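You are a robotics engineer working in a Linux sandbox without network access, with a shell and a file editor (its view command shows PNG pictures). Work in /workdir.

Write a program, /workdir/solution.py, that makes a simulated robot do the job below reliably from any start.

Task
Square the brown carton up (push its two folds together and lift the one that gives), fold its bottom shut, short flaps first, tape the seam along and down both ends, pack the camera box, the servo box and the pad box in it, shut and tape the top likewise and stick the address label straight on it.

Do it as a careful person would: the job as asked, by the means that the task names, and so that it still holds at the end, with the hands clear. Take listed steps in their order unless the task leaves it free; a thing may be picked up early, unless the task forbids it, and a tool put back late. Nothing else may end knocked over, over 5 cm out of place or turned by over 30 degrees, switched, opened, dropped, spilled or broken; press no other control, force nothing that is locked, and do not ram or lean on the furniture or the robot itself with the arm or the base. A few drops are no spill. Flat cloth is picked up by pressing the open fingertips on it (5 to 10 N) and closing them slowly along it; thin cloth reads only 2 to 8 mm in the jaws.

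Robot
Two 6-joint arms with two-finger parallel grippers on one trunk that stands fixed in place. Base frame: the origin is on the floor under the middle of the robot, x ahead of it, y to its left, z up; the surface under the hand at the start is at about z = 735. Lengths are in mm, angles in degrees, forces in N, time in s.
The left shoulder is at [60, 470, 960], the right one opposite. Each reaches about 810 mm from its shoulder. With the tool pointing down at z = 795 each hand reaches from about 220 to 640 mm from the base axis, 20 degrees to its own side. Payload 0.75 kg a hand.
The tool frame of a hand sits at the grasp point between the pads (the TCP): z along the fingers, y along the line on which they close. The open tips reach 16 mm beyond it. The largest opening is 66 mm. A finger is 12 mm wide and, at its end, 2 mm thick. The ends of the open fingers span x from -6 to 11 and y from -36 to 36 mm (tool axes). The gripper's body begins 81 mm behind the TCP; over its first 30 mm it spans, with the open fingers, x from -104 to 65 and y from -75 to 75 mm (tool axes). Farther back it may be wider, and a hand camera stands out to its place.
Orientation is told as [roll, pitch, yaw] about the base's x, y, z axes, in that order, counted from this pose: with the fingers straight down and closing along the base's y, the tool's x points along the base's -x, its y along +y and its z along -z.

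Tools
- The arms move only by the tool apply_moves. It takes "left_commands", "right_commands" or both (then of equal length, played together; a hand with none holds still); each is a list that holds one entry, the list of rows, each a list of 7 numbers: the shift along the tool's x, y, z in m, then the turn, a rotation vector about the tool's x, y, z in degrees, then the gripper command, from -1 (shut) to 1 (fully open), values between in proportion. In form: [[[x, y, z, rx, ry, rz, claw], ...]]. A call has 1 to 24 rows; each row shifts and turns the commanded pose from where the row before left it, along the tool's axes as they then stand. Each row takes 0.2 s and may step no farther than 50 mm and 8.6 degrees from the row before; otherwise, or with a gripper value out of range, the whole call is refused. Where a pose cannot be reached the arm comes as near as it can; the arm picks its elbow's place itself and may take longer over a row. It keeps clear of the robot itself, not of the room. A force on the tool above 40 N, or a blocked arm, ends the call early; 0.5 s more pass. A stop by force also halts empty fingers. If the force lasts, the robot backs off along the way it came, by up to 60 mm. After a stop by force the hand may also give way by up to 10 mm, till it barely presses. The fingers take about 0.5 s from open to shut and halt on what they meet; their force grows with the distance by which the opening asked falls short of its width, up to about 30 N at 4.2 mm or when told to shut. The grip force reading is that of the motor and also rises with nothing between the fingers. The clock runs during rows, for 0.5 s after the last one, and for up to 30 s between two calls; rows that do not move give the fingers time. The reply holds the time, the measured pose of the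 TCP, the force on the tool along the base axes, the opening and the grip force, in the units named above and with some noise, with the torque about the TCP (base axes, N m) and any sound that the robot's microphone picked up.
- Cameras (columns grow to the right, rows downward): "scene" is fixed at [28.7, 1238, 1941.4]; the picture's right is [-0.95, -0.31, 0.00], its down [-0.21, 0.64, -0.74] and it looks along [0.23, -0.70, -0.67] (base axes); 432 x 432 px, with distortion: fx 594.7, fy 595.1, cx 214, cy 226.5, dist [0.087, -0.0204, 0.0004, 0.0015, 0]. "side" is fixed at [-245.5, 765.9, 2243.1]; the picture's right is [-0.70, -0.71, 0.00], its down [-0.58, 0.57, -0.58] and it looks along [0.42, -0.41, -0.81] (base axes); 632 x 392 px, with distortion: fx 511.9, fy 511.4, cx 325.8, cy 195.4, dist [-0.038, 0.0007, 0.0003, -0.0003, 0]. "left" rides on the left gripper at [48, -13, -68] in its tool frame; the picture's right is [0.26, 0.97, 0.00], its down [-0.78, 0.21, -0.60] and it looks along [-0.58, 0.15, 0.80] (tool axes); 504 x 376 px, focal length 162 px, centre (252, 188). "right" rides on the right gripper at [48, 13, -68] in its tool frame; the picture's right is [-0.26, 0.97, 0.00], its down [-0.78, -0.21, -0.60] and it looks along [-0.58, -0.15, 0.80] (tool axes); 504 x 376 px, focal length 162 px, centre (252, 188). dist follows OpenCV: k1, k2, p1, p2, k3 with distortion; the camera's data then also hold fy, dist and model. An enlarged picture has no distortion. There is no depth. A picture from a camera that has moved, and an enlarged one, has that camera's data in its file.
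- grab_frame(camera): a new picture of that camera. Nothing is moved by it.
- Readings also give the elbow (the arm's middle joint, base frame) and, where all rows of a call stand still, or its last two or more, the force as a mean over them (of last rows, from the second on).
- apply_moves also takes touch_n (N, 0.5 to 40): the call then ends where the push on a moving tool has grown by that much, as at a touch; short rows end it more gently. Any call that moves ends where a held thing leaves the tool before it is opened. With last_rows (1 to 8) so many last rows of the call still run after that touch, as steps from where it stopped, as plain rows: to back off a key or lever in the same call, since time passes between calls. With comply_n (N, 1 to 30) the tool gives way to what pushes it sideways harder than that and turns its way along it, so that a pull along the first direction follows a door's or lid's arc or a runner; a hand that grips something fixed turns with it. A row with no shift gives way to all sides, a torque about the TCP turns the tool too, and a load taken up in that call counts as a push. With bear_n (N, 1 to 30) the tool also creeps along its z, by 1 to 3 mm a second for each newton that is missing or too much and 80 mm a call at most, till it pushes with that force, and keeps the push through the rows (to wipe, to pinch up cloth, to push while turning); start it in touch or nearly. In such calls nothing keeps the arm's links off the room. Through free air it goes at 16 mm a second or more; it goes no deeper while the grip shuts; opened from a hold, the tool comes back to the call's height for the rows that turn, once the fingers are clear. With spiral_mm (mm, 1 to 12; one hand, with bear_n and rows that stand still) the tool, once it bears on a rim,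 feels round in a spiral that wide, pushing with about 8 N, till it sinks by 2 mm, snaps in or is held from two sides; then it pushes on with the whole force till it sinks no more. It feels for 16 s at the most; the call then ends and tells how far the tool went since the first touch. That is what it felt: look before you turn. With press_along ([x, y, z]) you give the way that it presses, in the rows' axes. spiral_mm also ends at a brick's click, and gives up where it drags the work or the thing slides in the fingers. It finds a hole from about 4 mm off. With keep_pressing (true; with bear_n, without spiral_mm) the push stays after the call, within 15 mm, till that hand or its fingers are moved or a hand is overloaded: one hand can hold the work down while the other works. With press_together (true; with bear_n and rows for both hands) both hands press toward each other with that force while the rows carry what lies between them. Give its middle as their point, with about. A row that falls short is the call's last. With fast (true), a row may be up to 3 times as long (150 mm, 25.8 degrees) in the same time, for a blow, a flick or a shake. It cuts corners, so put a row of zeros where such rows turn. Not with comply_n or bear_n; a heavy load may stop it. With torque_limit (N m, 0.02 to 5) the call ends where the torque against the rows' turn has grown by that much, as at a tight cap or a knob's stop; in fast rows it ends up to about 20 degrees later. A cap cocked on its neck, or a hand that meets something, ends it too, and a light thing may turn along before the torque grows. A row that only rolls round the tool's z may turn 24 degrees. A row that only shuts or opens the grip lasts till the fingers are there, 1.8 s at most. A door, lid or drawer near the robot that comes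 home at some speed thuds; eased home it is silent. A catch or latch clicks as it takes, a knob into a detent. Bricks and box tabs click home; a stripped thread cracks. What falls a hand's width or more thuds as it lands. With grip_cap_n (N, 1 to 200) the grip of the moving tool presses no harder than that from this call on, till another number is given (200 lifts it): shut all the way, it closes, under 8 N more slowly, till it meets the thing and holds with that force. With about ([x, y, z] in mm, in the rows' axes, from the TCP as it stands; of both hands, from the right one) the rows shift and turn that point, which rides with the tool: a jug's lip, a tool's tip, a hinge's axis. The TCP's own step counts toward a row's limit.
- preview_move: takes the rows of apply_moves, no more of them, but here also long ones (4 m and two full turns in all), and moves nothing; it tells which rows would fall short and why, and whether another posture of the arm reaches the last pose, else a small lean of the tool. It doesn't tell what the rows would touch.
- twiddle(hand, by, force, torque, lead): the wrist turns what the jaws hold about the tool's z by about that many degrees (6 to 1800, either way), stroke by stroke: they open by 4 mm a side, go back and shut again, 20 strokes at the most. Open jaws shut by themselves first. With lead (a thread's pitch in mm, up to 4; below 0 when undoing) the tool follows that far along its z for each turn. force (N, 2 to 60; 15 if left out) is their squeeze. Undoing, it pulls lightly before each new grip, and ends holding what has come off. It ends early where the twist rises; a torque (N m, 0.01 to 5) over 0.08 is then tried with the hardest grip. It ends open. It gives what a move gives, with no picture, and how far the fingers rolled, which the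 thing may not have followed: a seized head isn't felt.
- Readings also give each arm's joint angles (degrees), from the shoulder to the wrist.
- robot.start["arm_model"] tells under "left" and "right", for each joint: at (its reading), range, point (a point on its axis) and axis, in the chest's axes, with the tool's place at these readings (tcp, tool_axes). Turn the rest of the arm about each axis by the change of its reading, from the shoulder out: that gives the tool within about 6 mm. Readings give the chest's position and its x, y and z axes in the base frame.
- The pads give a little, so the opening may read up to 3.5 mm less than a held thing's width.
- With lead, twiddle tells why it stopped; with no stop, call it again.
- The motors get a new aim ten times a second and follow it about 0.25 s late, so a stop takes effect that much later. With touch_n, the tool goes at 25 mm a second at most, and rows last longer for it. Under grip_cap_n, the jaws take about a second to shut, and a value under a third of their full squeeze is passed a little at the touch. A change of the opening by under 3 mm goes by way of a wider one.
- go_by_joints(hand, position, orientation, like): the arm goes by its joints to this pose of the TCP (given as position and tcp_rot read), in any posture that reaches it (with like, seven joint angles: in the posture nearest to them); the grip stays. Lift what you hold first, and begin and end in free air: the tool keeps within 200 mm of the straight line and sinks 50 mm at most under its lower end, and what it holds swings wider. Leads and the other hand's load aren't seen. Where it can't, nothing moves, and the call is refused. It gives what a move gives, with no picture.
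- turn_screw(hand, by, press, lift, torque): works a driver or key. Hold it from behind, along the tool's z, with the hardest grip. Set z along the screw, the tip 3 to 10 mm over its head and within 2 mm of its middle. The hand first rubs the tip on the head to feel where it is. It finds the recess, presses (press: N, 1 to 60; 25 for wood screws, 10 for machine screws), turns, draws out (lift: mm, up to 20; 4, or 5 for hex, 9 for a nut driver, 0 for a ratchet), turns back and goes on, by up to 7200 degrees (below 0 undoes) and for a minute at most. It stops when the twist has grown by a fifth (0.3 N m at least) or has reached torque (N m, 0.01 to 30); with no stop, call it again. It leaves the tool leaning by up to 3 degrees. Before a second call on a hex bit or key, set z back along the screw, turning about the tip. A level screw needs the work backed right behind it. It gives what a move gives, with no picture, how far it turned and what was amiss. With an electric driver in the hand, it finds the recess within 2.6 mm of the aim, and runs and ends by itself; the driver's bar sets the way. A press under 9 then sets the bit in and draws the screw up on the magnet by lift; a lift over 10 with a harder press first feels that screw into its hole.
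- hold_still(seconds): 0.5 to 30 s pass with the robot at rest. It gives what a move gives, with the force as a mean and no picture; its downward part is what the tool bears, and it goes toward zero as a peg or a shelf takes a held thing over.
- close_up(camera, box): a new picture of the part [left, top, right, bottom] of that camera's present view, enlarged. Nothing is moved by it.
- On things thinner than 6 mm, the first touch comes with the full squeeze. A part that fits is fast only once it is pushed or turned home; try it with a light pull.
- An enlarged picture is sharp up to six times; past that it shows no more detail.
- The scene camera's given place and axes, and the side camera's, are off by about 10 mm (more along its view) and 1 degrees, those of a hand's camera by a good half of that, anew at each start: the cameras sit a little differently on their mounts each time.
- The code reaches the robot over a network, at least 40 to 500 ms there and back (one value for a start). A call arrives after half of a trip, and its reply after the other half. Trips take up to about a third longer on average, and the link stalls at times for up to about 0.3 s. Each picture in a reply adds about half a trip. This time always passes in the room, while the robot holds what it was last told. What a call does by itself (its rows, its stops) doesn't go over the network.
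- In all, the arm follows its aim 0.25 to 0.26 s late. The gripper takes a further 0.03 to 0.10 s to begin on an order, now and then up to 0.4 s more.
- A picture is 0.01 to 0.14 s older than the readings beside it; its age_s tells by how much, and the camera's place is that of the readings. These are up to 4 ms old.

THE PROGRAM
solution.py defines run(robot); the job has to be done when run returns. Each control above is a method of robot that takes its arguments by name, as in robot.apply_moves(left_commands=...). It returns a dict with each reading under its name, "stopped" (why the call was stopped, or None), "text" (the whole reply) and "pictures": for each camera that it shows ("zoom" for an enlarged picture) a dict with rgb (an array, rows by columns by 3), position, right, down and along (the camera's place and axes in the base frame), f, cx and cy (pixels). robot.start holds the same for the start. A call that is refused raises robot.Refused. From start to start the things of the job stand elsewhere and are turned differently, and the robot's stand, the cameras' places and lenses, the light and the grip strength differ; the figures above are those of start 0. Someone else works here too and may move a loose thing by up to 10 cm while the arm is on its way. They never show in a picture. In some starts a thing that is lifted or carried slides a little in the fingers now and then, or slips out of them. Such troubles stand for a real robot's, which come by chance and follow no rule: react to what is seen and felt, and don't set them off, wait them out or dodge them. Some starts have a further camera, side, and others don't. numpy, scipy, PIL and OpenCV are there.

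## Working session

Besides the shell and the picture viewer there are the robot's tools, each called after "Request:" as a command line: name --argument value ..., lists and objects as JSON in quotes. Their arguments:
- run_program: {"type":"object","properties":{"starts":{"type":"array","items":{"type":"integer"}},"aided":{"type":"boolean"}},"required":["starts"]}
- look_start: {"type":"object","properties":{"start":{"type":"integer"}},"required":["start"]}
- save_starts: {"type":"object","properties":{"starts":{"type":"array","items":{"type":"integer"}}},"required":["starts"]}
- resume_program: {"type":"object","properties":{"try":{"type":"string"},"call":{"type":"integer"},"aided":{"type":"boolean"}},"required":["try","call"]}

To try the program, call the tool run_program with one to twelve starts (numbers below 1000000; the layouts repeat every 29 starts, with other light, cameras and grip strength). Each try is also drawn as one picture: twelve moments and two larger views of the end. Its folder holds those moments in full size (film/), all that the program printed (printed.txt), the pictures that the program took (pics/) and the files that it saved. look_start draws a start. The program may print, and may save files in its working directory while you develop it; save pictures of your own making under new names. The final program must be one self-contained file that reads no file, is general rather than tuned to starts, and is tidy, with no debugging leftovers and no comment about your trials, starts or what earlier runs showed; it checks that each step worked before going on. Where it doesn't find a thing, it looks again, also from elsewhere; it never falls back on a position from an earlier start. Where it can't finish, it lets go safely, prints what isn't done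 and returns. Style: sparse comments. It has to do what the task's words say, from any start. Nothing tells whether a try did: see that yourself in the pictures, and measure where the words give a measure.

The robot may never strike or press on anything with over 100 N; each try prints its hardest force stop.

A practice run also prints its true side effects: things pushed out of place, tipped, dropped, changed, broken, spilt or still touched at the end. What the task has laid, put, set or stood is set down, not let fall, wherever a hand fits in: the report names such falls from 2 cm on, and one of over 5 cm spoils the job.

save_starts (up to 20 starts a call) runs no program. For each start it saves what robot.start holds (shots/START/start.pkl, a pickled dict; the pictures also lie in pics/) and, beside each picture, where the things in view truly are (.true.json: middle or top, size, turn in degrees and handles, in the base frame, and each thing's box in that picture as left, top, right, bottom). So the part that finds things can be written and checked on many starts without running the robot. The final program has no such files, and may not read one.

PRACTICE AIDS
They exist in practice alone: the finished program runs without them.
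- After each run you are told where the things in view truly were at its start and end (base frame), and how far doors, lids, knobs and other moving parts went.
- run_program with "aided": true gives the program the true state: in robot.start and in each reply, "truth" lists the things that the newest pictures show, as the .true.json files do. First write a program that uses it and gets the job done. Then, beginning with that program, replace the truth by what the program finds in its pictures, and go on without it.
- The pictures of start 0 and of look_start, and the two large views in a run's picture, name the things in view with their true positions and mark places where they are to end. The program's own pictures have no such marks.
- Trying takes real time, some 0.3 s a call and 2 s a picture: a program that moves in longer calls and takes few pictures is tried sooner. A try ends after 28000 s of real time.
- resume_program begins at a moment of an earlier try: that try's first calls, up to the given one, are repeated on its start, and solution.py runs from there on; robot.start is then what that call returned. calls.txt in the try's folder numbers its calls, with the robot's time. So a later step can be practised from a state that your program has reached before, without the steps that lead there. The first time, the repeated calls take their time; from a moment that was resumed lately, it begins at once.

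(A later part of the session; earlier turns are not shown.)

```bash
cd /workdir; sed -n 525,745p dev/src/f_job.py; sed -n 888,910p dev/src/f_job.py; cat dev/src/g_run.py; cat dev/src/e_plan.py
```

```text
                raise Trouble('the carton has not turned over')

    # Taping

    def sight_fallen_gun(self):
        """Tells how the gun lies, and notes where."""
        self.lose('tape gun', *LIES)
        self.rest(RIGHT)
        views = self.look(MIDDLE + vec(100, -270, 0), 330, [RIGHT])
        for x, y in (400, 340), (500, 200), (520, 400):
            self.approach(lookout(RIGHT, x, y))
            views.append(self.view(RIGHT))
        (score, gun), lie = max((self.sight(lie, views), lie) for lie in LIES)
        if not score:
            raise Trouble('the fallen tape gun is nowhere to be seen')
        self.note('tape gun' if lie == 'gun on its plate' else lie, gun)
        return lie

    def topple_gun(self, lie):
        """Pushes the gun off its edge so that its hub is on top."""
        gun, hub_side = self.places[lie]._replace(z=TABLE), -np.sign(LIES[lie][0])
        way = [pressing(RIGHT, gun.at(38, hub_side * off, up)) for off, up in TOPPLING]
        self.approach(*way)
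        self.go(*way[1:], speed=60)

    def haul_gun(self, name):
        """Draws the gun over the table if it lies too far off to be lifted."""
        def press(place, up, force=0):
            return pressing(RIGHT, place.at(38, 0, 27 + up), force, 26)

        for _ in range(4):
            gun = self.places[name]
            if remoteness(name, gun) < 25 or name not in LIES and gun.near(self.gun_rest, 45, 30):
                return
            self.slide(name, plan_haul(self.bench, name, gun), press, 12)

    def turn_gun(self, lie):
        """Lets the gun hang by the end of its handle, and lays it down on its other side."""
        above, down, *way = plan_turning(self.come_near(lie, plan_turning))
        self.go(above.toward(down, .6), speed=100)
        self.trim(RIGHT)
        self.go(down, speed=60)
        try:
            if self.jaws(RIGHT, 0, grip_cap_n=19) > 12:
                self.go(*way, speed=90)
        finally:
            self.jaws(RIGHT, 40, grip_cap_n=200)
        self.go(self.arms[RIGHT].goal.moved(-80 * self.arms[RIGHT].goal.R[:, 2]))

    def fetch_gun(self):
        """Gets the gun to lie hub up and in reach, also after a fall."""
        for _ in range(5):
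            lie = 'tape gun' not in self.places and self.sight_fallen_gun()
            if 'tape gun' in self.places:
                return self.haul_gun('tape gun')
            if lie == 'gun on its hub':
                self.haul_gun(lie)
                self.turn_gun(lie)
            else:
                self.topple_gun(lie)
        raise Trouble('the fallen tape gun cannot be laid hub up')

    def grip_gun(self):
        gun = self.come_near('tape gun', lambda gun: [gripping(gun, 90), gripping(gun), gripping(gun, 180)])
        self.go(gripping(gun, 30), speed=100)
        self.trim(RIGHT)
        self.go(gripping(gun), speed=60)
        if not 17 < self.jaws(RIGHT, 0) < 26:
            self.jaws(RIGHT, 40)
            raise Trouble('the handle is not between the fingers')
        self.held[RIGHT] = 'tape gun', GUN_GRIPPED
        self.arms[RIGHT].weight = GUN_WEIGHT
        return gun

    def lower_gun(self):
        """Sets the gun down; if it sags, the table turns it back in the fingers."""
        rest, grip = self.gun_rest, self.held[RIGHT][1]
        down = laying_down(rest, grip, 0)
        self.go(laying_down(rest, grip, 1, 30), laying_down(rest, grip, 1, 10))
        self.go(*[laying_down(rest, grip, share) for share in (1, .75, .5, .25)], down.moved(-3 * EZ), speed=40)
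        self.forget_load(RIGHT)
        self.go(down.moved(-EZ), speed=25)
        self.jaws(RIGHT, 40)
        self.note('tape gun', rest)
        self.go(down.moved(130 * EZ))

    def right_gun(self):
        """Points the hand more and more upward and eases the grip, till the gun's own weight has turned it back."""
        ready = self.arms[RIGHT].q
        for tilt in range(24, 81, 8):
            self.swing(RIGHT, np.r_[WRIST_OVER[:3], 0, -10 - tilt, 0])
            try:
                self.jaws(RIGHT, 0, grip_cap_n=19)
                self.wait(1)
            finally:
                self.jaws(RIGHT, 0, grip_cap_n=200)
            if sag(self.gun_grip()) < 8:
                break
        self.swing(RIGHT, ready)

    def take_gun(self):
        """Stands the gun up beyond the carton; if it stays askew in the fingers, it is laid down and gripped anew."""
        stations = (170, 70, 0), FAR_END, (125, 12, 0), (0, 12, 12), (-125, 12, 58), NEAR_END
        _, ready = easiest_posture([rolling(self.carton, GUN_GRIPPED, *at) for at in stations])
        for _ in range(3):
            self.grip_gun()
            self.go(self.arms[RIGHT].goal.moved(180 * EZ))
            self.swing(RIGHT, WRIST_OVER, ready)
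            if sag(self.gun_grip()) > 8:
                self.right_gun()
            if abs(sag(self.gun_grip())) < 13:
                return
            self.put_gun()
        raise Trouble('the gun does not stay firm in the fingers')

    def put_gun(self):
        rim, hand = self.carton, self.arms[RIGHT].goal
        if hand.R[2, 2] > -.8:
            along = (hand.p + hand.R @ (GUN_GRIPPED.p + GUN_GRIPPED.R @ GUN_ROLLER) - rim.at()) @ rim.e
            self.go(*[rolling(rim, GUN_GRIPPED, at, 70, 0) for at in (np.clip(1.3 * along, -180, 170), 170)], speed=120)
            self.swing(RIGHT, WRIST_OVER, postures(gripping(self.gun_rest, 180))[0])
        self.gun_grip()
        self.lower_gun()

    def roll(self, *stations, push=ZERO, twist=0, deeper=ZERO, speed=25):
        """Moves the roller through (along, up, lean) stations, and tells whether tape was heard to run."""
        poses = [rolling(self.carton, self.held[RIGHT][1], *at, push, twist) for at in stations]
        rips = self.heard.count('rip')
        self.go(*[pose._replace(p=pose.p + deeper) for pose in poses], speed=speed)
        return self.heard.count('rip') > rips

    def lay_on_wall(self, along, heights, lean, force, twist):
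        """Rolls over an end wall till the tape takes. The weaker the grip, the farther the wrist has to twist."""
        stations, sign = [(along, up, lean) for up in np.linspace(*heights, 7)], -np.sign(along)
        inward, twist = sign * self.carton.e, twist + lack(self.reply['right_gripper_force'], 33)
        for extra in 0, 3, 6:
            bearing = dict(push=force * inward, twist=sign * (twist + extra), deeper=extra * inward)
            self.roll(stations[0], deeper=-min(extra, 3) * inward)
            self.roll(stations[0], **bearing)
            if self.roll(*stations[1:], **bearing):
                return
        raise Trouble('the tape does not take')

    def lay_on_seam(self, *stations, speed=40):
        ran = self.roll(*[(along, 10, lean) for along, lean in stations], push=-8 * EZ, speed=speed)
        if not ran or 'snap' in self.heard:
            raise Trouble('the tape does not run unbroken along the seam')

    def tape_far_end(self):
        _, low, lean = FAR_END
        self.roll((160, 40, -5), FAR_END, speed=150)
        self.gun_grip()
        self.roll((135, low, lean), speed=50)
        self.lay_on_wall(125, (low, -7), lean, 5.5, 5)
        self.heard.clear()
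        self.roll((127, -7, lean))
        self.roll((127, 18, -20), (105, 18, 0), speed=40)

    def tape_seam(self):
        rim = self.carton
        self.gun_grip()
        self.roll((105, 12, 0))
        self.lay_on_seam((105, 0), (85, 4), (65, 8), speed=25)
        self.go(holding(rim, 0), holding(rim, 40).moved(-15 * rim.e), speed=60)
        self.go(steadying(rim, 60).moved(70 * rim.w - 40 * rim.e))
        for stretch in ((65, 8), (20, 11)), ((20, 11), (-30, 14)), ((-30, 14), (-70, 19)):
            self.lay_on_seam(*stretch)
        self.go(steadying(rim, 30), steadying(rim, 0), steadying(rim, -2, 15), speed=80)
        self.lay_on_seam((-70, 19), (-105, 25))

    def tape_near_end(self):
        """Rolls the tape down the near wall and draws it over the blade."""
        along, low, lean = NEAR_END
        self.roll((-108, 14, 30), (-130, 14, 50), (-130, -16, lean), speed=40)
        self.gun_grip()
        self.lay_on_wall(along, (-16, low), lean, 5, 7)
        self.roll((-132, low, lean), speed=40)
        for station in CUTTING:
            self.roll(station, speed=60)
            if 'snap' in self.heard[-1:]:
                return
        raise Trouble('the tape is not cut')

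    def tape_contrasts(self, rim):
        """How far the tape's hue stands out from the card, thrice along the seam and at both ends."""
        patches = [(rim.at(along, 0, CARD), EZ) for along in (-75, 0, 75)]
        patches += [(rim.at(end * (END + CARD / 2), 0, -25), end * rim.e) for end in (-1, 1)]
        return [max(strip_contrast(view, *patch, rim.w) for view in self.carton_views) for patch in patches]

    def is_taped(self):
        self.approach(inspecting(self.carton))
        rim = self.locate(SHUT, SPRUNG)
        return min(self.flaps[::2]) > 65 and min(self.tape_contrasts(rim)) > .02

    def tape(self, last):
        self.fetch_gun()
        rim = self.locate(self.flaps, SPRUNG, SHUT)
        if min(self.flaps[::2]) > 65 and self.is_taped():
            self.nudge_gun()
            return
        if rim.x < self.bench.edge + 45:
            raise Trouble('the carton is too near the edge to be pressed on')
        self.take_gun()
        self.approach(holding(rim, 90), holding(rim, 0))
        self.go(holding(rim, 10), speed=60)
        self.go(holding(rim, -1, 19), speed=30)
        self.tape_far_end()
        self.tape_seam()
        self.tape_near_end()
        self.go(steadying(rim, 0), steadying(rim, 60).moved(60 * rim.w))
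        self.rest(LEFT)
        if last:
            _, self.gun_rest = last_rests(self.bench, self.gun_home).beside(rim, CARD)
        self.put_gun()
        if not self.is_taped():
            raise Trouble('the tape does not run along the seam and down both ends')

    # Packing

    def spread_long_flaps(self):
        rim = self.carton
        self.go(self.arms[LEFT].goal.moved(12 * EZ), *legs[:-2], speed=50)

    def steps(self):
        return [('survey the bench', self.survey),
                ('make room for the carton', self.nudge_gun),
                ('lay the carton ready', self.make_room),
                ('square the carton', self.square),
                ('stand it bottom up', self.stand_up),
                ('fold the short bottom flaps', self.fold_short_flaps),
                ('move it beside the gun', self.go_to_station),
                ('fold the long bottom flaps', self.fold_long_flaps),
                ('tape the bottom', self.tape, False),
                ('turn it upright', self.turn_over),
                ('line it up', self.go_to_station),
                ('open the top', self.spread_long_flaps),
                *[(f'pack the {name}', self.pack, name) for name in BOXES],
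                ('fold the short top flaps', self.fold_short_flaps),
                ('fold the long top flaps', self.fold_long_flaps),
                ('tape the top', self.tape, True),
                ('stick the label on', self.stick_label)]


def run(robot):
    job = Job(robot)
    steps = job.steps()
    for i, (_, *step) in enumerate(steps):
        try:
            job.attempt(*step)
        except Trouble as trouble:
            print(f'Stopped, as {trouble}. Not done: ' + '; '.join(name for name, *_ in steps[i:]) + '.')
            return
    print('The carton is packed, taped and labelled.')
# ---------------------------------------------------------------- planning

def lack(value, wanted):
    return np.maximum(wanted - value, 0)


def overreach(poses, limit=588):
    return max(lack(limit, norm(wrist_reach(pose))) for pose in poses)


DRIFT = 9  # how far sliding and folding push the carton to the left


def gripping(gun, up=0):
    return GUN_GRIPPED.pose(RIGHT, gun.R, gun.at(up=up), 40)


def overload(*poses, limit=10.45):
    """A cost for the load on the right shoulder as it holds the gun; near 11 N m it cannot lift it any more."""
    loads = []
    for pose in poses:
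        q = postures(pose)[0]
        p, R, axes, pivots = chain(RIGHT, q)
        loads.append(6.3 * levers(RIGHT, q)[1] + torques(axes, pivots, p + 60 * R[:, 0], -GUN_WEIGHT * EZ)[1])
    return 60 * lack(limit, max(loads)) + 150 * lack(limit + .3, max(loads))


class GunRests:
    """Places for the gun: where it lies, or shifted and turned from there."""

    def __init__(self, bench, gun, shifts, extra_cost):
        self.places, self.costs, self.points = [], [], []
        for far, way, yaw in [(0, 0, 0), *product(shifts, range(-150, -29, 15), (0, -10, 10))]:
            place = Frame(*(gun.at() + far * level(way))[:2], gun.yaw + yaw, gun.z)
            points = np.vstack([hand_points(gripping(place)), edge_points(put(GUN_BODY, place))])
            crowding = lack(bench.gap(points, 'carton', 'tape gun', *BOXES).min(), 9) + lack(place.x, bench.edge + 40)
            self.places.append(place)
            self.points.append(points)
            self.costs.append((far > 0) * (4 + .15 * far + .1 * abs(yaw) + crowding ** 2) + extra_cost(place, far))

    def beside(self, rim, height):
        """The lowest cost, and its place, beside a carton that rises so far above this rim."""
        carton = put([upright(block(LONG + 2 * CARD, SHORT + 2 * CARD, 300, 100), 0, 0, height - 150)], rim)
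        costs = self.costs + 2 * lack(distance(carton, np.array(self.points)).min(1), 15)
        return costs.min(), self.places[costs.argmin()]


def last_rests(bench, home):
    """Where the gun may be left in the end: no farther than 5 cm from where it lay at first, if that can be."""
    return GunRests(bench, home, (18, 30, 42, 60), lambda place, far: .1 * overload(gripping(place)) + 30 * (far > 45))


def plan_station(bench, gun):
    """Where the carton is to stand for taping and packing, and where the gun is to rest meanwhile."""
    rests = GunRests(bench, gun, (20, 36, 60, 85, 290, 330, 370), lambda place, far: overload(gripping(place)))
    returns, plans = last_rests(bench, gun), []
    for x, y, slant in product(range(385, 446, 10), range(-70, 21, 10), (-3, -.5, 2)):
        rim = Frame(x, y, heading(vec(x, y, 0) - shoulder(RIGHT)) - 90 + slant, RIM_UPRIGHT)
        near_end, far_end = rolling(rim, GUN_GRIPPED, *NEAR_END), rolling(rim, GUN_GRIPPED, *FAR_END)
        swept = np.vstack([carried_points(far_end, GUN_GRIPPED, GUN_BODY), hand_points(far_end)])
        cost, rest = rests.beside(rim, 114)
        cost += (overload(near_end, far_end, limit=10.15) + .5 * returns.beside(rim, CARD)[0]
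                 + .25 * overreach([Pose(LEFT, rim.at(31, 10, -60), DOWN)], 594) + 4 * lack(x, bench.edge + 72)
                 + lack(bench.gap(swept, 'carton', 'tape gun', *BOXES).min(), 15)
                 + .01 * abs(x - 400) + .1 * abs(slant))
        plans.append((cost, rim.shifted(0, -DRIFT)._replace(z=RIM_BOTTOM_UP), rest))
    return min(plans)[1:]


def remoteness(name, gun, limit=10.45):
    """A cost for a gun that lies too far off to be lifted or, if it has fallen over, to be stood on its nose."""
    nose = norm((gun.at(GUN_NOSE[0]) - shoulder(RIGHT))[:2])
    return overload(gripping(gun), limit=limit) + (name in LIES) * lack(450, nose)


def plan_haul(bench, name, gun):
    """The nearest place that the gun can be drawn to and lifted from."""
    plans, inward = [], heading(shoulder(RIGHT) - gun.at())
    for far, way in product(range(40, 341, 20), range(-48, 49, 8)):
        place = Frame(*(gun.at() + far * level(inward + way))[:2], gun.yaw, gun.z)
        swept = [edge_points(put(GUN_BODY, gun.toward(place, t))) for t in (.25, .5, .75, 1)]
        room = vec(*[bench.gap(points, name).min() for points in (hand_points(gripping(place)), *swept)])
        plans.append((remoteness(name, place, 10.3) + lack(room, 12).sum() + .05 * far, place))
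    return min(plans)[1]


def plan_turning(gun):
    """From above the handle's end of a gun on its hub, up, round and down again."""
    lying, ways = gun.shifted(0, 17), []
    above, down = (upending(lying, 1, 0, up=up).opened(40) for up in (80, 0))
    rise = [upending(lying, 1, angle) for angle in range(15, 76, 15)] + [upending(lying, 1, 90, up=45)]
    for spin in -168, 168:
        turned = gun.shifted(GUN_NOSE[0], 0, spin + 180).shifted(-GUN_NOSE[0], -17)
        halfway = rise[-1]._replace(R=turn(spin / 2 * EZ) @ rise[-1].R)
        # Rocking the hand brings the hanging nose forward.
        descent = (90, 0, 45), (90, -18, 45), (90, 16, 45), (78, 16), *zip(range(60, -1, -15))
        ways.append([above, down, *rise, halfway, *[upending(turned, -1, *at) for at in descent]])
    return max(ways, key=lambda way: min(map(headroom, follow(postures(above)[0], waypoints(way)))))


def squaring_poses(flat):
    middle = flat._replace(z=TABLE + CARD + SHORT / 2)
    return [stopping(flat, LEFT, 25, -15), stopping(flat, LEFT, 92, -5, 5), lifting(flat, RIGHT, 3).moved(32 * flat.e),
            lifting(flat, RIGHT, 3), lifting(flat, RIGHT, 90), straddling(flat, RIGHT, 0, 92), *clamping(middle, 36, 0)]


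def flat_sweep(flat, goal):
    """The room for sliding the flat carton to a goal and for the wall that leans out as it is squared."""
    leaning_wall = put([upright(block(50, 253, 20, 25), -135, 0, 40)], goal)
    return [part for t in (0, .33, .67, 1) for part in put(KINDS['carton'].bulk, flat.toward(goal, t))] + leaning_wall


def plan_flat(bench, flat):
    """Where the flat carton can be squared; its present place, if that will do."""
    boxes, plans = [part for name in BOXES for part in bench.bulk[name]], []
    for goal in [flat] + [Frame(*place) for place in product(range(370, 471, 20), range(30, 241, 15), (-90, -80))]:
        poses = squaring_poses(goal)
        outline = edge_points(flat_sweep(flat, goal)[1:])
        hands = np.vstack([hand_points(pose) for pose in poses])
        cost = (overreach(poses, 585) + lack(goal.x, bench.edge + 95) + 2 * lack(10, abs(goal.yaw + 84))
                + lack(bench.gap(outline, 'carton', 'robot', *BOXES).min(), 12)
                + lack(bench.gap(hands, 'carton', *BOXES).min(), 12)
                + .15 * lack(distance(boxes, np.vstack([outline, hands])).min(), 15)
                + 3 * (goal != flat) + .02 * norm(goal.at() - flat.at()))
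        plans.append((cost, goal))
    return min(plans)[1]


def plan_box(bench, name, place, station, keep_out):
    """The nearest place for a box that is out of the way, in easy reach and can be slid to."""
    solid = bench.bulk[name][0][0]
    radius, outline = norm(solid.half[:2]), edge_points(put([upright(solid, 0, 0, 0)], place))[::4] - place.at()
    shifts = np.array([ZERO] + [far * level(way) for far, way in product(range(25, 201, 15), range(0, 360, 12))])
    goals = place.at() + shifts
    reach = norm((goals - shoulder(LEFT))[:, :2], axis=1)
    room = [bench.gap((place.at() + t * shifts)[:, None] + outline, name).min(1) for t in (0, .25, .5, .75, 1)]
    cost = (lack(580, reach) + lack(reach, 250) + lack(goals[:, 0], bench.edge + radius)
            + lack(norm((goals - station.at())[:, :2], axis=1), 235)
            + 3 * lack(np.min(room[1:], 0), min(8, room[0][0])))
    if keep_out:
        cost += lack(distance(keep_out, goals[:, None] + outline).min(1), 12)
    cost[1:] += 4 + .04 * norm(shifts[1:], axis=1) + .4 * lack(room[-1][1:], 30) + .3 * lack(555, reach[1:])
    return Frame(*goals[cost.argmin()][:2], place.yaw, place.z)


def plan_peel(label, rim):
    """The hold on the label and the hand's lean; near the robot, it comes in more steeply or more from the side."""
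    plans = []
    for (aside, lean), roll in product(((40, 58), (40, 48), (55, 58), (55, 48), (70, 58), (76, 54)), (0, 180)):
        way = peeling(label, (aside, roll), lean)
        room = distance(STAND + RIGHT_BASE, np.vstack([hand_points(pose) for pose in way])).min()
        ease, _ = easiest_posture(way + laying(rim, (aside, roll)))
        plans.append((lack(room, 2) + .5 * lack(ease, 15) + .4 * aside - .6 * lean, (aside, roll), lean))
    return min(plans)[1:]
```

```bash
cd /workdir; grep -n -i -A28 "^GUN_\|^LIES\|^FALLEN" dev/src/d_poses.py | sed -n 1,200p; grep -n "near(" dev/src/*.py
```

```text
25:LIES = {'gun on its plate': (0, 0, 29), 'gun on its hub': (180, 0, 27),
26-        'gun on its reel': (-90, 22, 50), 'gun on its roller': (90, 7, 45)}
27-FLAT = placed(lying_carton((0, 0, 0, 2)), np.eye(3), -TABLE * EZ)
28-FLAT_BULK = [upright(block(377, 253, 12, 25), 75, 0, 6)]
29-KINDS = {'carton': Kind([FLAT], FLAT_BULK, TABLE, FLAT_LOOK, range(-176, 0, 8), LEFT),
30-         'tape gun': Kind([GUN_RED], GUN_BODY, GUN_HEIGHT, GUN_LOOK, range(-180, 180, 10), RIGHT),
31-         **{name: fallen_kind(*lie) for name, lie in LIES.items()},
32-         'label': Kind([LABEL], FEEDER, LABEL_HEIGHT, LABEL_LOOK, range(-90, 90, 10), RIGHT),
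33-         **{name: box_kind(name, *size) for name, size in BOXES.items()}}
34-
35-
36-def put(parts, frame):
37-    return placed(parts, frame.R, frame.at())
38-
39-
40-class Bench:
41-    """The room that things take up. Till it is mapped, the table counts as full."""
42-
43-    def __init__(self):
44-        self.field, self.edge = None, None
45-        self.bulk = {'robot': STAND,
46-                     'unknown': [upright(block(800, 1500, 90, 100), 600, 0, 780),
47-                                 upright(block(400, 1500, 300, 100), 790, 0, 880)]}
48-
49-    def map(self, views):
50-        """Where no view shows the table and no known thing lies, something stands that rises away from its foot."""
51-        del self.bulk['unknown']
52-        table = GRID + TABLE * EZ
53-        votes = sum(blue(view.colours(table)) * (1 if view.camera in SIDE else 2) for view in views)
--
222:GUN_GRIPPED = Grip(GUN_IN_HAND, -GUN_IN_HAND @ GUN_GRIP)
223:GUN_WEIGHT = 4.2
224-# The roller's stations: along the carton, above its top, and the gun's lean.
225-FAR_END, NEAR_END = (145, -50, -30), (-125, -50, 56)
226-CUTTING = ((-145, -50, 48), (-160, -50, 38), (-175, -50, 30), (-190, -50, 24),
227-           (-205, -50, 20), (-220, -35, 15), (-230, -10, 10))
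228-TOPPLING = (58, 170), (58, 92), (-45, 92), (-10, 170)  # a fingertip's way across a gun on edge, and its height
229-WRIST_OVER = vec(25, -5, 105, -25, 10, -20)
230-
231-
232-def sag(grip):
233-    """How far the gun's nose has tilted down in the fingers."""
234-    return heading(grip.R[::2, 0])
235-
236-
237-def laying_down(rest, grip, share, up=0):
238-    """The upright hand, with the gun's nose on the table and a share of its sag about the fingertips still left."""
239-    back = turn(sag(grip) * EY)
240-    true = Grip(back @ grip.R, back @ (grip.p - TIP) + TIP)
241-    nose, down = true.p + true.R @ GUN_NOSE - TIP, true.pose(RIGHT, rest.R, rest.at(up=up))
242-    return down.moved(down.R @ (nose - turn(-share * max(sag(grip), 0) * EY) @ nose))
243-
244-
245-def rolling(rim, grip, along, up, lean, push=ZERO, twist=0):
246-    """The gun upright with its roller's axis at a place over the seam; twist makes up for the pads' give."""
247-    ahead = rim.e * sin(lean) - EZ * cos(lean)
248-    R = np.c_[ahead, np.cross(ahead, rim.w), -rim.w]
249-    pose = grip.pose(RIGHT, R, on_top(rim, along, 0, up) - R @ GUN_ROLLER)
250-    return pose._replace(R=turn(-twist * rim.w) @ pose.R, push=push)
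251-
dev/src/a_geometry.py:108:    def near(self, other, mm, degrees):
dev/src/f_job.py:92:    def come_near(self, name, path_to):
dev/src/f_job.py:98:            if self.find(name).near(place, 10, 8) and norm(self.arms[path[0].hand].goal.p - path[0].p) < 5:
dev/src/f_job.py:151:        if support.max() < .3 or not was.near(Frame(*x), 10, 4):
dev/src/f_job.py:154:            if not self.carton.near(was, 6, 3):
dev/src/f_job.py:271:        if self.places['tape gun'].near(self.gun_rest, 10, 6):
dev/src/f_job.py:273:        if self.grip_gun().near(self.gun_rest, 100, 30):
dev/src/f_job.py:285:        if self.find(name).near(place, 8, 10):
dev/src/f_job.py:304:            if goal.near(place, 1, 1):
dev/src/f_job.py:317:            if flat.near(goal, 10, 4):
dev/src/f_job.py:320:            if self.find('carton').near(flat, 10, 4):
dev/src/f_job.py:341:        if not self.find('carton').near(self.carton, 5, 2):
dev/src/f_job.py:461:            if flap > 25 or rim.near(goal, mm, degrees) and rim.x > min(goal.x - 6, self.bench.edge + 62):
dev/src/f_job.py:473:        if not self.carton.near(goal, 25, 8):
dev/src/f_job.py:557:            if remoteness(name, gun) < 25 or name not in LIES and gun.near(self.gun_rest, 45, 30):
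dev/src/f_job.py:563:        above, down, *way = plan_turning(self.come_near(lie, plan_turning))
dev/src/f_job.py:588:        gun = self.come_near('tape gun', lambda gun: [gripping(gun, 90), gripping(gun), gripping(gun, 180)])
dev/src/f_job.py:784:        place = self.come_near(name, lambda place: self.plan_pick(name, place)[1])
dev/src/f_job.py:830:        label = self.come_near('label', lambda label: peeling(label, hold, lean) + laying(self.carton, hold))
```

```bash
cd /workdir; ls -d runs/114_*; for d in runs/114_*; do echo $d; ls $d | tr '\n' ' '; echo; ls $d/pics | tail -30 | tr '\n' ' '; echo; grep -n "sight\|>>\|TROUBLE\|=====" $d/log.txt | cut -c1-220 | tail -32; done; sed -n 1,24p dev/src/d_poses.py; sed -n 49,80p dev/src/d_poses.py; cat /tmp/fg.py
```

```text
runs/114_start12
runs/114_start23
runs/114_start3
runs/114_start12
calls.txt film film.png log.txt pics printed.txt solution.py v0076_cal.jpg v0080_camera_box.jpg v0080_label.jpg v0080_pad_box.jpg v0080_servo_box.jpg v0080_sight_tape_gun.jpg v0086_tape_gun.jpg v0110_sight_gun_on_its_hub.jpg v0110_sight_gun_on_its_plate.jpg v0110_sight_gun_on_its_reel.jpg v0110_sight_gun_on_its_roller.jpg 
093_zoom.json 093_zoom.png 094_zoom.json 094_zoom.png 099_right.json 099_right.png 100_zoom.json 100_zoom.png 101_zoom.json 101_zoom.png 119_zoom.json 119_zoom.png 120_zoom.json 120_zoom.png 121_right.json 121_right.png 122_zoom.json 122_zoom.png 123_zoom.json 123_zoom.png 126_right.json 126_right.png 128_right.json 128_right.png 130_right.json 130_right.png 136_zoom.json 136_zoom.png 137_zoom.json 137_zoom.png 
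49:   sight tape gun 1.99 (462 -250 8.4) TRUE [461.0, -243.0, 764.0] 9.0 tilt 0
76:===== 17 gun test
88:===== drop 0 33 40
89:   TROUBLE in gun_grip the tape gun has slipped out of the fingers
90:   TROUBLE the tape gun has slipped out of the fingers
97:   >> fallen ([582.0, -340.0, 762.0], 141.0, 176, 0)
108:   sight gun on its plate 0.00 None TRUE [582.0, -340.0, 762.0] 141.0 tilt 176
116:   sight gun on its hub 0.00 None TRUE [582.0, -340.0, 762.0] 141.0 tilt 176
124:   sight gun on its reel 0.00 None TRUE [582.0, -340.0, 762.0] 141.0 tilt 176
132:   sight gun on its roller 0.00 None TRUE [582.0, -340.0, 762.0] 141.0 tilt 176
133:TROUBLE the fallen tape gun is nowhere to be seen ['fetch_gun:1888', 'sight_fallen_gun:1850']
138:   >> lost ([582.0, -340.0, 762.0], 141.0, 176, 0)
runs/114_start23
calls.txt film film.png log.txt pics printed.txt solution.py v0078_cal.jpg v0082_camera_box.jpg v0082_label.jpg v0082_pad_box.jpg v0082_servo_box.jpg v0082_sight_tape_gun.jpg v0088_tape_gun.jpg v0093_inhand.jpg v0107_tape_gun.jpg v0131_sight_gun_on_its_hub.jpg v0131_sight_gun_on_its_plate.jpg v0131_sight_gun_on_its_reel.jpg v0131_sight_gun_on_its_roller.jpg v0145_sight_gun_on_its_hub.jpg v0145_sight_gun_on_its_plate.jpg v0145_sight_gun_on_its_reel.jpg v0145_sight_gun_on_its_roller.jpg v0150_tape_gun.jpg v0162_sight_tape_gun.jpg v0169_tape_gun.jpg v0193_sight_gun_on_its_hub.jpg v0193_sight_gun_on_its_plate.jpg v0193_sight_gun_on_its_reel.jpg v0193_sight_gun_on_its_roller.jpg v0201_sight_gun_on_its_hub.jpg v0206_sight_gun_on_its_hub.jpg v0217_sight_gun_on_its_hub.jpg v0221_sight_gun_on_its_hub.jpg v0226_gun_on_its_hub.jpg v0247_sight_gun_on_its_hub.jpg v0247_sight_gun_on_its_plate.jpg v0247_sight_gun_on_its_reel.jpg v0247_sight_gun_on_its_roller.jpg v0254_tape_gun.jpg v0263_inhand.jpg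 v0265_inhand.jpg 
272_right.json 272_right.png 273_zoom.json 273_zoom.png 274_zoom.json 274_zoom.png 276_right.json 276_right.png 278_right.json 278_right.png 280_right.json 280_right.png 281_zoom.json 281_zoom.png 283_zoom.json 283_zoom.png 286_right.json 286_right.png 287_zoom.json 287_zoom.png 288_zoom.json 288_zoom.png 298_right.json 298_right.png 300_right.json 300_right.png 302_zoom.json 302_zoom.png 303_zoom.json 303_zoom.png 
120:   TROUBLE in gun_grip the tape gun has slipped out of the fingers
121:   TROUBLE the tape gun has slipped out of the fingers
128:   >> fallen ([632.0, -299.0, 800.0], 120.0, 90, 0)
139:   sight gun on its plate 0.00 None TRUE [632.0, -299.0, 800.0] 120.0 tilt 90
147:   sight gun on its hub 0.00 None TRUE [632.0, -299.0, 800.0] 120.0 tilt 90
155:   sight gun on its reel 0.73 (637 -298 119.8) TRUE [632.0, -299.0, 800.0] 120.0 tilt 90
163:   sight gun on its roller 0.00 None TRUE [632.0, -299.0, 800.0] 120.0 tilt 90
180:   sight gun on its plate 2.64 (758 -263 115.0) TRUE [751.0, -267.0, 766.0] 115.0 tilt 2
188:   sight gun on its hub 1.72 (751 -267 132.9) TRUE [751.0, -267.0, 766.0] 115.0 tilt 2
196:   sight gun on its reel 0.00 None TRUE [751.0, -267.0, 766.0] 115.0 tilt 2
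204:   sight gun on its roller 0.00 None TRUE [751.0, -267.0, 766.0] 115.0 tilt 2
221:   sight tape gun 1.12 (455 -174 136.5) TRUE [451.0, -178.0, 764.0] 137.0 tilt 0
223:   >> fetched ([451.0, -178.0, 764.0], 137.0, 0, 0)
234:===== drop 1 0 33
235:   TROUBLE in gun_grip the tape gun has slipped out of the fingers
236:   TROUBLE the tape gun has slipped out of the fingers
243:   >> fallen ([548.0, -172.0, 762.0], -167.0, 176, 0)
254:   sight gun on its plate 1.02 (552 -159 -184.4) TRUE [548.0, -172.0, 762.0] -167.0 tilt 176
262:   sight gun on its hub 1.18 (552 -168 -167.1) TRUE [548.0, -172.0, 762.0] -167.0 tilt 176
270:   sight gun on its reel 0.00 None TRUE [548.0, -172.0, 762.0] -167.0 tilt 176
278:   sight gun on its roller 0.00 None TRUE [548.0, -172.0, 762.0] -167.0 tilt 176
287:   sight gun on its hub 0.00 None TRUE [548.0, -172.0, 762.0] -167.0 tilt 176
294:   sight gun on its hub 0.64 (553 -167 -163.5) TRUE [548.0, -172.0, 762.0] -167.0 tilt 176
306:   sight gun on its hub 0.00 None TRUE [457.0, -198.0, 762.0] -165.0 tilt 176
312:   sight gun on its hub 0.55 (461 -193 -162.0) TRUE [457.0, -198.0, 762.0] -165.0 tilt 176
341:   sight gun on its plate 4.25 (481 -226 -173.7) TRUE [477.0, -231.0, 764.0] -174.0 tilt 0
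349:   sight gun on its hub 2.22 (484 -234 -156.7) TRUE [477.0, -231.0, 764.0] -174.0 tilt 0
357:   sight gun on its reel 0.00 None TRUE [477.0, -231.0, 764.0] -174.0 tilt 0
365:   sight gun on its roller 0.48 (495 -214 -167.4) TRUE [477.0, -231.0, 764.0] -174.0 tilt 0
366:   >> fetched ([477.0, -231.0, 764.0], -174.0, 0, 0)
376:TROUBLE stopped in row 8 (right hand): the arm was blocked; the commanded pose is now the measured one ['nudge_gun:1585', 'go:758', 'send:739', 'check:729']
408:   >> lost ([503.0, -241.0, 789.0], -67.0, 12, 0)
runs/114_start3
calls.txt film film.png log.txt pics printed.txt solution.py v0080_cal.jpg v0084_camera_box.jpg v0084_label.jpg v0084_pad_box.jpg v0084_servo_box.jpg v0084_sight_tape_gun.jpg v0090_tape_gun.jpg v0114_sight_gun_on_its_hub.jpg v0114_sight_gun_on_its_plate.jpg v0114_sight_gun_on_its_reel.jpg v0114_sight_gun_on_its_roller.jpg v0128_sight_gun_on_its_hub.jpg v0128_sight_gun_on_its_plate.jpg v0128_sight_gun_on_its_reel.jpg v0128_sight_gun_on_its_roller.jpg v0142_sight_gun_on_its_hub.jpg v0142_sight_gun_on_its_plate.jpg v0142_sight_gun_on_its_reel.jpg v0142_sight_gun_on_its_roller.jpg v0156_sight_gun_on_its_hub.jpg v0156_sight_gun_on_its_plate.jpg v0156_sight_gun_on_its_reel.jpg v0156_sight_gun_on_its_roller.jpg 
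152_right.json 152_right.png 160_right.json 160_right.png 161_zoom.json 161_zoom.png 162_zoom.json 162_zoom.png 164_right.json 164_right.png 166_right.json 166_right.png 168_right.json 168_right.png 175_right.json 175_right.png 176_zoom.json 176_zoom.png 178_zoom.json 178_zoom.png 180_right.json 180_right.png 182_right.json 182_right.png 184_right.json 184_right.png 190_zoom.json 190_zoom.png 191_zoom.json 191_zoom.png 
54:   sight tape gun 2.51 (480 -276 4.0) TRUE [482.0, -271.0, 764.0] 4.0 tilt 0
81:===== 17 gun test
93:===== drop 0 34 40
94:   TROUBLE in gun_grip the tape gun has slipped out of the fingers
95:   TROUBLE the tape gun has slipped out of the fingers
102:   >> fallen ([709.0, -426.0, 784.0], 143.0, 90, 4)
113:   sight gun on its plate 0.00 None TRUE [709.0, -426.0, 784.0] 143.0 tilt 90
121:   sight gun on its hub 0.00 None TRUE [709.0, -426.0, 784.0] 143.0 tilt 90
129:   sight gun on its reel 2.12 (708 -434 142.7) TRUE [709.0, -426.0, 784.0] 143.0 tilt 90
137:   sight gun on its roller 1.43 (703 -430 143.8) TRUE [709.0, -426.0, 784.0] 143.0 tilt 90
154:   sight gun on its plate 0.00 None TRUE [745.0, -383.0, 784.0] 125.0 tilt 90
162:   sight gun on its hub 0.00 None TRUE [745.0, -383.0, 784.0] 125.0 tilt 90
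170:   sight gun on its reel 2.98 (744 -392 124.3) TRUE [745.0, -383.0, 784.0] 125.0 tilt 90
178:   sight gun on its roller 1.53 (738 -389 125.5) TRUE [745.0, -383.0, 784.0] 125.0 tilt 90
195:   sight gun on its plate 0.00 None TRUE [768.0, -356.0, 789.0] 79.0 tilt 65
203:   sight gun on its hub 0.00 None TRUE [768.0, -356.0, 789.0] 79.0 tilt 65
211:   sight gun on its reel 1.06 (766 -363 83.3) TRUE [768.0, -356.0, 789.0] 79.0 tilt 65
219:   sight gun on its roller 0.00 None TRUE [768.0, -356.0, 789.0] 79.0 tilt 65
236:   sight gun on its plate 0.00 None TRUE [803.0, -353.0, 787.0] 65.0 tilt 53
244:   sight gun on its hub 0.00 None TRUE [803.0, -353.0, 787.0] 65.0 tilt 53
252:   sight gun on its reel 0.00 None TRUE [803.0, -353.0, 787.0] 65.0 tilt 53
260:   sight gun on its roller 0.00 None TRUE [803.0, -353.0, 787.0] 65.0 tilt 53
261:TROUBLE the fallen tape gun is nowhere to be seen ['fetch_gun:1888', 'sight_fallen_gun:1850']
266:   >> lost ([803.0, -353.0, 787.0], 65.0, 53, 3)
# ---------------------------------------------------------------- the bench

class Kind(NamedTuple):
    """A loose thing: its shape for each way it may lie, its bulk, its origin's height and the hand on its side."""
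    shapes: list
    bulk: list
    z: float
    look: Look
    yaws: range
    hand: str


def box_kind(name, length, width, height):
    flat = [upright(block(length, width, height, 5), 0, 0, 0)]
    on_edge = [upright(block(length, height, width, 5), 0, 0, (width - height) / 2)]
    return Kind([flat, on_edge], flat, TABLE + height / 2, BOX_LOOKS[name], range(0, 180, 12), LEFT)


def fallen_kind(roll, pitch, height):
    shape = placed([*GUN_RED[:2], GUN_REEL], turn(-pitch * EY) @ turn(roll * EX), ZERO)
    return Kind([shape], shape, TABLE + height, FALLEN_LOOK, range(-180, 180, 12), RIGHT)


# How a fallen gun may lie: its roll, its pitch and the height of its origin.
    def map(self, views):
        """Where no view shows the table and no known thing lies, something stands that rises away from its foot."""
        del self.bulk['unknown']
        table = GRID + TABLE * EZ
        votes = sum(blue(view.colours(table)) * (1 if view.camera in SIDE else 2) for view in views)
        profile = np.median(votes[:, np.abs(GRID[0, :, 1]) < 450], axis=1)
        self.edge = GRID[(profile > .35 * profile.max()).argmax(), 0, 0]
        taken = (votes < 2) & (self.gap(table + 15 * EZ) > 25) & (GRID[..., 0] > self.edge + 20)
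        taken = ndimage.binary_opening(taken, iterations=2, border_value=1)
        height = taken * np.minimum(25 + 2 * CELL * ndimage.distance_transform_edt(taken), 280)
        self.field = ndimage.distance_transform_edt(height[::2, ::2, None] <= np.arange(0, 400, 2 * CELL), 2 * CELL)

    def gap(self, points, *ignored):
        gaps = distance([part for name, parts in self.bulk.items() if name not in ignored for part in parts], points)
        if self.field is None:
            return gaps
        cells = np.moveaxis(points - GRID[0, 0] - TABLE * EZ, -1, 0) / (2 * CELL)
        return np.minimum(gaps, ndimage.map_coordinates(self.field, cells, order=1, mode='nearest') - CELL)


# ---------------------------------------------------------------- poses

def resting(hand):
    return Pose(hand, vec(330, 320 * SIDE[hand], 1040), aim(vec(.05, -.76 * SIDE[hand], -.65), -EX))


def lookout(hand, x=340, y=340):
    return Pose(hand, vec(x, y * SIDE[hand], 1020), aim(leaning(EX, 15), -EX))


def inspecting(rim):
    """The right hand where it sees the carton's top and far end."""
import sys; sys.path.insert(0,'/workdir/dev')
from replay import *
from multiprocessing import Pool
def job112(run):
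    cams=['left','right']+[c for c in ('scene','side') if os.path.exists(run+'/pics/000_%s.json'%c)]
    j=Job.__new__(Job); j.bench=Bench(); del j.bench.bulk['unknown']; j.places={}
    log=open(run+'/log.txt').read(); vals=vec(*map(float,re.findall(r'fit .*\] \[(.*)\]\n',[l for l in log.splitlines(True) if l.count('[')==3 and 'fit' in l][-1])[0].split()))
    cams=['left','right','scene','side'][:2+(len(vals)-24)//6]
    j.rig=Rig(cams); j.rig.values=vals
    j.ck={'_fixed':[dict(camera=c,mount=[vec(*json.load(open(glob.glob('/workdir/runs/%s/pics/*_%s.json'%(os.path.basename(run),c))[0]))['position'])]) for c in cams[2:]]} if glob.glob(run+'/pics/*_scene.json') else None
    for n,p in re.findall(r'(?:find|calibrated) ?(label|\w+ box|) \((.*?)\)',log):
        n=n or 'carton'; j.note(n,Frame(*map(float,p.split()),KINDS[n].z))
    return j
def views_of(j,run,fs):
    if not j.ck:
        pos=[json.load(open(f[:-3]+'json'))['position'] for f in fs if 'zoom' in f]
        j.ck={'_fixed':[dict(camera=c,mount=[vec(*p)]) for c,p in zip(('scene','side'),pos)]}
    return [view(j,f) for f in fs]
CASES=[(23,(708,-343,148,'reel'),8),(3,(630,-413,-167,'down'),8),(12,(731,-175,167,'up'),4),(19,(500,-348,8,'roller'),1)]
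def sets(s,n):
    run='/workdir/runs/112_start%d'%s; fs=sorted(glob.glob(run+'/pics/*.png'))[-3*n:]
    return run,[fs[i:i+3] for i in range(0,len(fs),3)]
def one(a):
    s,T,fs,run=a; j=job112(run); V=views_of(j,run,fs); t=time.time()
    out=[(n,)+j.sight(n,V) for n in LIES]
    return '%d %s %s: '%(s,T,os.path.basename(fs[0]))+'  '.join('%s %.2f %s'%(n[4:],sc,sh(p)) for n,sc,p in sorted(out,key=lambda o:-o[1]) if p)+' %.1fs'%(time.time()-t)
if __name__=='__main__':
    jobs=[(s,T,fs,sets(s,n)[0]) for s,T,n in CASES for fs in sets(s,n)[1]]
    with Pool(4) as p:
        for r in p.imap(one,jobs): print(r,flush=True)
```

```bash
cd /workdir; grep -n "GUN" dev/src/b_vision.py; grep -n -B1 -A32 "^GUN_RED" dev/src/b_vision.py; cat dev/pl.py; sed -n 1,80p dev/hook.py
```

```text
85:GUN_HEIGHT, LABEL_HEIGHT = TABLE + 29, TABLE + 75
86:GUN_HANDLE = [upright(block(129, 20.5, 28, 14), -87, -17, -1.4), upright(block(2, 20.6, 1, 1.7), -150.6, -17, 12.2)]
87:GUN_HUB, GUN_REEL = upright(disc(38.3, 3, 4), 38, 10.5, 23.4), upright(disc(55, 50, 6), 38, 10.5, 0)
88:GUN_RED = [GUN_HANDLE[0], upright(block(4, 20.6, 28.1, 3), -149.6, -17, -1.4), GUN_HUB]
89:GUN_BODY = [GUN_HANDLE[0], upright(disc(53, 58, 12), 38, 10.5, 0), upright(block(75, 45, 56, 12), 116.5, -40, 0)]
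90:GUN_GRIP, GUN_ROLLER, GUN_NOSE = vec(-35, -16.5, -6), vec(142, -49, 0), vec(150, -49, -29)
91:GUN_IN_HAND = np.diag([1.0, -1.0, -1.0])
180:GUN_LOOK = Look(red, red, neither(red, black))
182:HELD_GUN = [(GUN_HANDLE + [part], Look(colour, colour, neither(colour, glare)))
183:            for part, colour in ((GUN_HUB, rosy), (GUN_REEL, either(rosy, brown)))]
87-GUN_HUB, GUN_REEL = upright(disc(38.3, 3, 4), 38, 10.5, 23.4), upright(disc(55, 50, 6), 38, 10.5, 0)
88:GUN_RED = [GUN_HANDLE[0], upright(block(4, 20.6, 28.1, 3), -149.6, -17, -1.4), GUN_HUB]
89-GUN_BODY = [GUN_HANDLE[0], upright(disc(53, 58, 12), 38, 10.5, 0), upright(block(75, 45, 56, 12), 116.5, -40, 0)]
90-GUN_GRIP, GUN_ROLLER, GUN_NOSE = vec(-35, -16.5, -6), vec(142, -49, 0), vec(150, -49, -29)
91-GUN_IN_HAND = np.diag([1.0, -1.0, -1.0])
92-LABEL = [upright(block(100, 76, .3, 5), 0, 0, 0)]
93-FEEDER = [upright(block(120, 118, 75), 33, 0, -37.5)]
94-STAND = [upright(block(370, 1200, 100, 100), 0, 0, 783)]
95-RIGHT_BASE = [upright(disc(128, 400), 60, -470, 900)]
96-BOXES = {'camera box': (90, 52, 34), 'servo box': (75, 45, 40), 'pad box': (65, 42, 32)}
97-GRIPPER = [upright(block(56, 150, 30, 20), 0, 0, -96), upright(block(17, 44, 20, 20), 56.5, 0, -80),
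98-           upright(block(49, 42, 40, 20), -79.5, 0, -115), upright(block(60, 70, 110, 25), 0, 0, -165)]
99-FINGERS = [upright(block(24, 50, 97, 25), 2.5, 0, -32.5)]
100-GRIPPER_POINTS = np.vstack([edge_points(GRIPPER)] + [solid.corners + middle for solid, _, middle in GRIPPER])
101-
102-
103-def hand_points(pose):
104-    gap = 33 if pose.jaw is None else pose.jaw / 2
105-    fingers = [TIP + (x * (5.1 + .2 * back), y * (gap + 2 + .41 * back), -back)
106-               for back, x, y in product((0, 20, 40, 60), (-1, 1), (-1, 1))]
107-    return np.vstack([GRIPPER_POINTS, fingers]) @ pose.R.T + pose.p
108-
109-
110-# ---------------------------------------------------------------- colours
111-
112-def tint(rgb):
113-    rgb = rgb + 3
114-    total = rgb.sum(-1)
115-    return (rgb[..., 0] - rgb[..., 2]) / total, rgb[..., 1] / total - 1 / 3, total
116-
117-
118-def brown(rgb):
119-    warm, green, total = tint(rgb)
120-    return (warm > .085) & (green > -.05) & (green < .04) & (total > 90)
import sys,glob,pickle,time
sys.path.insert(0,'/tmp')
open('/tmp/sol.py','w').write(''.join(open(f).read() for f in sorted(glob.glob('/workdir/dev/src/[a-g]_*.py'))))
from sol import *
import sol
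np.set_printoptions(precision=2,suppress=True,linewidth=200)
def load(pose):
    q = postures(pose)[0]
    p, R, axes, pivots = chain(RIGHT, q)
    return 6.3 * levers(RIGHT, q)[1] + torques(axes, pivots, p + 60 * R[:, 0], -GUN_WEIGHT * EZ)[1]
def benches(step=1):
    out={}
    for f in sorted(glob.glob('/workdir/runs/*/ck_%02d.pkl'%step)):
        s=int(f.split('start')[1].split('/')[0])%29
        out[s]=f
    for s,f in sorted(out.items()):
        try:
            ck=pickle.load(open(f,'rb')); b=ck['_bench']; B=Bench(); B.field,B.edge=b[:2]; B.bulk={}
            for k,parts in b[2].items():
                B.bulk[k]=[]
                for d,R,t in parts: o=Solid.__new__(Solid); vars(o).update(d); B.bulk[k].append((o,R,t))
            yield s,B,{k:Frame(*v[1:]) for k,v in ck['places'].items()}
        except Exception as e: print(s,f,repr(e))
sh=lambda f:'(%.0f %.0f %.0f)'%f[:3]
if __name__=='__main__':
  for s,B,P in benches():
    t=time.time(); st,rest=plan_station(B,P['tape gun']); t=time.time()-t
    low=st.shifted(0,DRIFT)._replace(z=RIM_UPRIGHT)
    print(s,'edge',B.edge,'gun',sh(P['tape gun']),'label',sh(P['label']),'-> st',sh(st),'rest',sh(rest),'far %.2f near %.2f rest %.2f'%(load(rolling(low,GUN_GRIPPED,*FAR_END)),load(rolling(low,GUN_GRIPPED,*NEAR_END)),load(gripping(rest))),'gap %.0f'%B.gap(np.vstack([hand_points(gripping(rest)), edge_points(put(GUN_BODY, rest))]),'carton','tape gun',*BOXES).min(),'%.1fs'%t)
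    B.bulk['carton']=standing_carton(vec(*low[:3],90,*SHUT),low.z); r=last_rests(B,P['tape gun']).beside(low,CARD)[1]; pts=np.vstack([hand_points(gripping(r)), edge_points(put(GUN_BODY, r))])
    print('      return',sh(r),'moved %.0f'%norm(r.at()-P['tape gun'].at()),'clear %.0f'%distance(B.bulk['carton'],pts).min(),'load %.2f'%load(gripping(r)))
    c=put([upright(block(LONG + 2 * CARD, SHORT + 2 * CARD, 300, 100), 0, 0, 114 - 150)], low); print('      rest clear %.0f'%distance(c,np.vstack([hand_points(gripping(rest)), edge_points(put(GUN_BODY, rest))])).min())


# ---- development wrapper ----
import pickle, traceback, time, json
from PIL import Image
np.set_printoptions(precision=1, suppress=True, linewidth=220)
def log(*a):
    with open('log.txt', 'a') as f: print(*a, file=f)
def short(v):
    if isinstance(v, Frame): return '(%.0f %.0f %.1f)' % v[:3]
    if isinstance(v, np.ndarray): return str(v)
    return str(v)
STATE = dict(n=0, pics=0, T={})
_call = Body.call
def call(self, control, **kw):
    t = time.time()
    try: r = _call(self, control, **kw)
    except Trouble as e: log('   REFUSED', control, str(e)[:200]); raise
    STATE['n'] += 1
    for th in r.get('truth') or []: STATE['T'][th['name'].replace('brown carton ', '')] = dict(th, n=STATE['n'])
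    if control in ('apply_moves', 'go_by_joints'):
        hands = [kw['hand']] if 'hand' in kw else [h for h in SIDE if h + '_commands' in kw]
        heard = re.findall(r'heard: (.*)', r['text']); s = ''
        for h in hands:
            p, g = self.pose(h), self.arms[h].goal
            s += ' %s %s e%s r%.1f F%s o%.1f' % (h[0], g.p.round().astype(int), p.p - g.p, norm(turn_between(p.R, g.R)), np.round(r[h + '_force']).astype(int), self.opening(h))
        log('  .', STATE['n'], '%.0fs' % r['time_s'], control[0], s, ('HEARD ' + ','.join(heard)) if heard else '', ('STOP ' + r['stopped'][:150]) if r['stopped'] else '', ('REACH ' + ' '.join(l for l in r['text'].split('\n') if 'reach' in l)[:160]) if 'reach' in r['text'] else '')
    return r
Body.call = call
def truth(name):
    T = STATE['T']; t = T.get({'carton': 'brown carton', 'tape gun': 'red tape gun', 'label': 'address label'}.get(name, name))
    if not t or STATE['n'] - t['n'] > 6: return ''
    out = 'TRUE %s %s tilt %s' % (t['centre'], t['yaw'], t['tilt'])
    if name == 'carton':
        if t['tilt'] > 60 and 'left wall' in T:
            yaw = t['yaw']; sg = -1 if yaw > 45 else 1; f = Frame(*t['centre'][:2], yaw - 180 * (sg < 0)); th = T['left wall']['now']
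            out = 'TRUE (%.0f %.0f %.0f) z%.0f' % (*f.at(sg * 76.75 * cos(th), 76.75 * sin(th))[:2], f.yaw, t['centre'][2])
        out += ' ' + ' '.join('%s%s=%.0f' % (k[0], k.split()[1][0].upper(), v['now']) for k, v in sorted(T.items()) if 'now' in v and 'punch' not in k and (abs(v['now']) > 2 and 'flap' in k or k == 'left wall') and STATE['n'] - v['n'] < 7)
    return out
_fit = fit
def fit(views, shape, look, guess, spread, *a):
    x, support = _fit(views, shape, look, guess, spread, *a)
    STATE.setdefault('fits', []).append((views, shape(x), look, support, x))
    if len(views) < 9: log('     fit', x, (support * 100).astype(int))
    else: log('     fit', x, (support * 100).astype(int), views[0].rig.values)
    return x, support
def picture(tag):
    fits = STATE.pop('fits', [])
    if not fits: return
    views, parts, look, support, x = max([f for f in fits if f[0] is fits[-1][0]], key=lambda f: f[3].sum())
    ims = []
    for v in views[:4]:
        k = 480 / v.size[0]; im = cv2.resize(np.clip(v.rgb, 0, 255).astype('u1'), None, fx=k, fy=k, interpolation=cv2.INTER_AREA)
        v.place(np.zeros(6)); i, uv, n, z = v.outline(parts); ok = v.match(parts, look, 3)[0]
        for j, p in zip(i, uv): cv2.circle(im, tuple((((p + .5) * k - .5) * 16).astype(int).tolist()), 16, (0, 255, 0) if j in ok else (255, 0, 255), -1, cv2.LINE_AA, 4)
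        ims.append(np.pad(im[:480], ((0, max(0, 480 - len(im))), (0, 0), (0, 0))))
    Image.fromarray(np.hstack(ims)).save('v%04d_%s.jpg' % (STATE['n'], tag.replace(' ', '_')), quality=85)
def traced(cls, method, show):
    f = getattr(cls, method)
    def g(self, *a, **k):
        try: out = f(self, *a, **k)
        except Trouble as e:
            log('   TROUBLE in', method, str(e)[:200]); picture(method + '_failed'); raise
        show(self, out, *a); return out
    setattr(cls, method, g)
traced(Workplace, 'find', lambda s, o, name, *a: (log('   find', name, short(o), truth(name)), picture(name)))
traced(Workplace, 'locate', lambda s, o, *a: (log('   locate', short(o), np.array(s.flaps), truth('carton')), picture('carton')))
traced(Workplace, 'locate_lying', lambda s, o, *a: (log('   lying', short(o), '%.1f' % s.shear, truth('carton')), picture('lying')))
traced(Workplace, 'gun_grip', lambda s, o, *a: (log('   in_hand', 'sag %.1f' % sag(o), o.p, 'force', s.reply['right_gripper_force'], [f[3].round(2).tolist() for f in STATE.get('fits', [])][-12:]), picture('inhand')))
traced(Job, 'label_on', lambda s, o, *a: (log('   label_on', o, truth('label')), picture('label')))
traced(Job, 'calibrate', lambda s, o: (log('   calibrated', short(s.places['carton']), truth('carton')), picture('cal')))
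traced(Job, 'survey', lambda s, o: log('   plan', short(s.station), short(s.gun_rest), 'edge', s.bench.edge))
for _n in ('plan_flat', 'plan_box'):
    def _w(f, n):
        def g(*a):
            o = f(*a); log('   ' + n, a[1] if n == 'plan_box' else '', short(o)); return o
        return g
    globals()[_n] = _w(globals()[_n], _n)
_sc = strip_contrast
def strip_contrast(view, *a):
```

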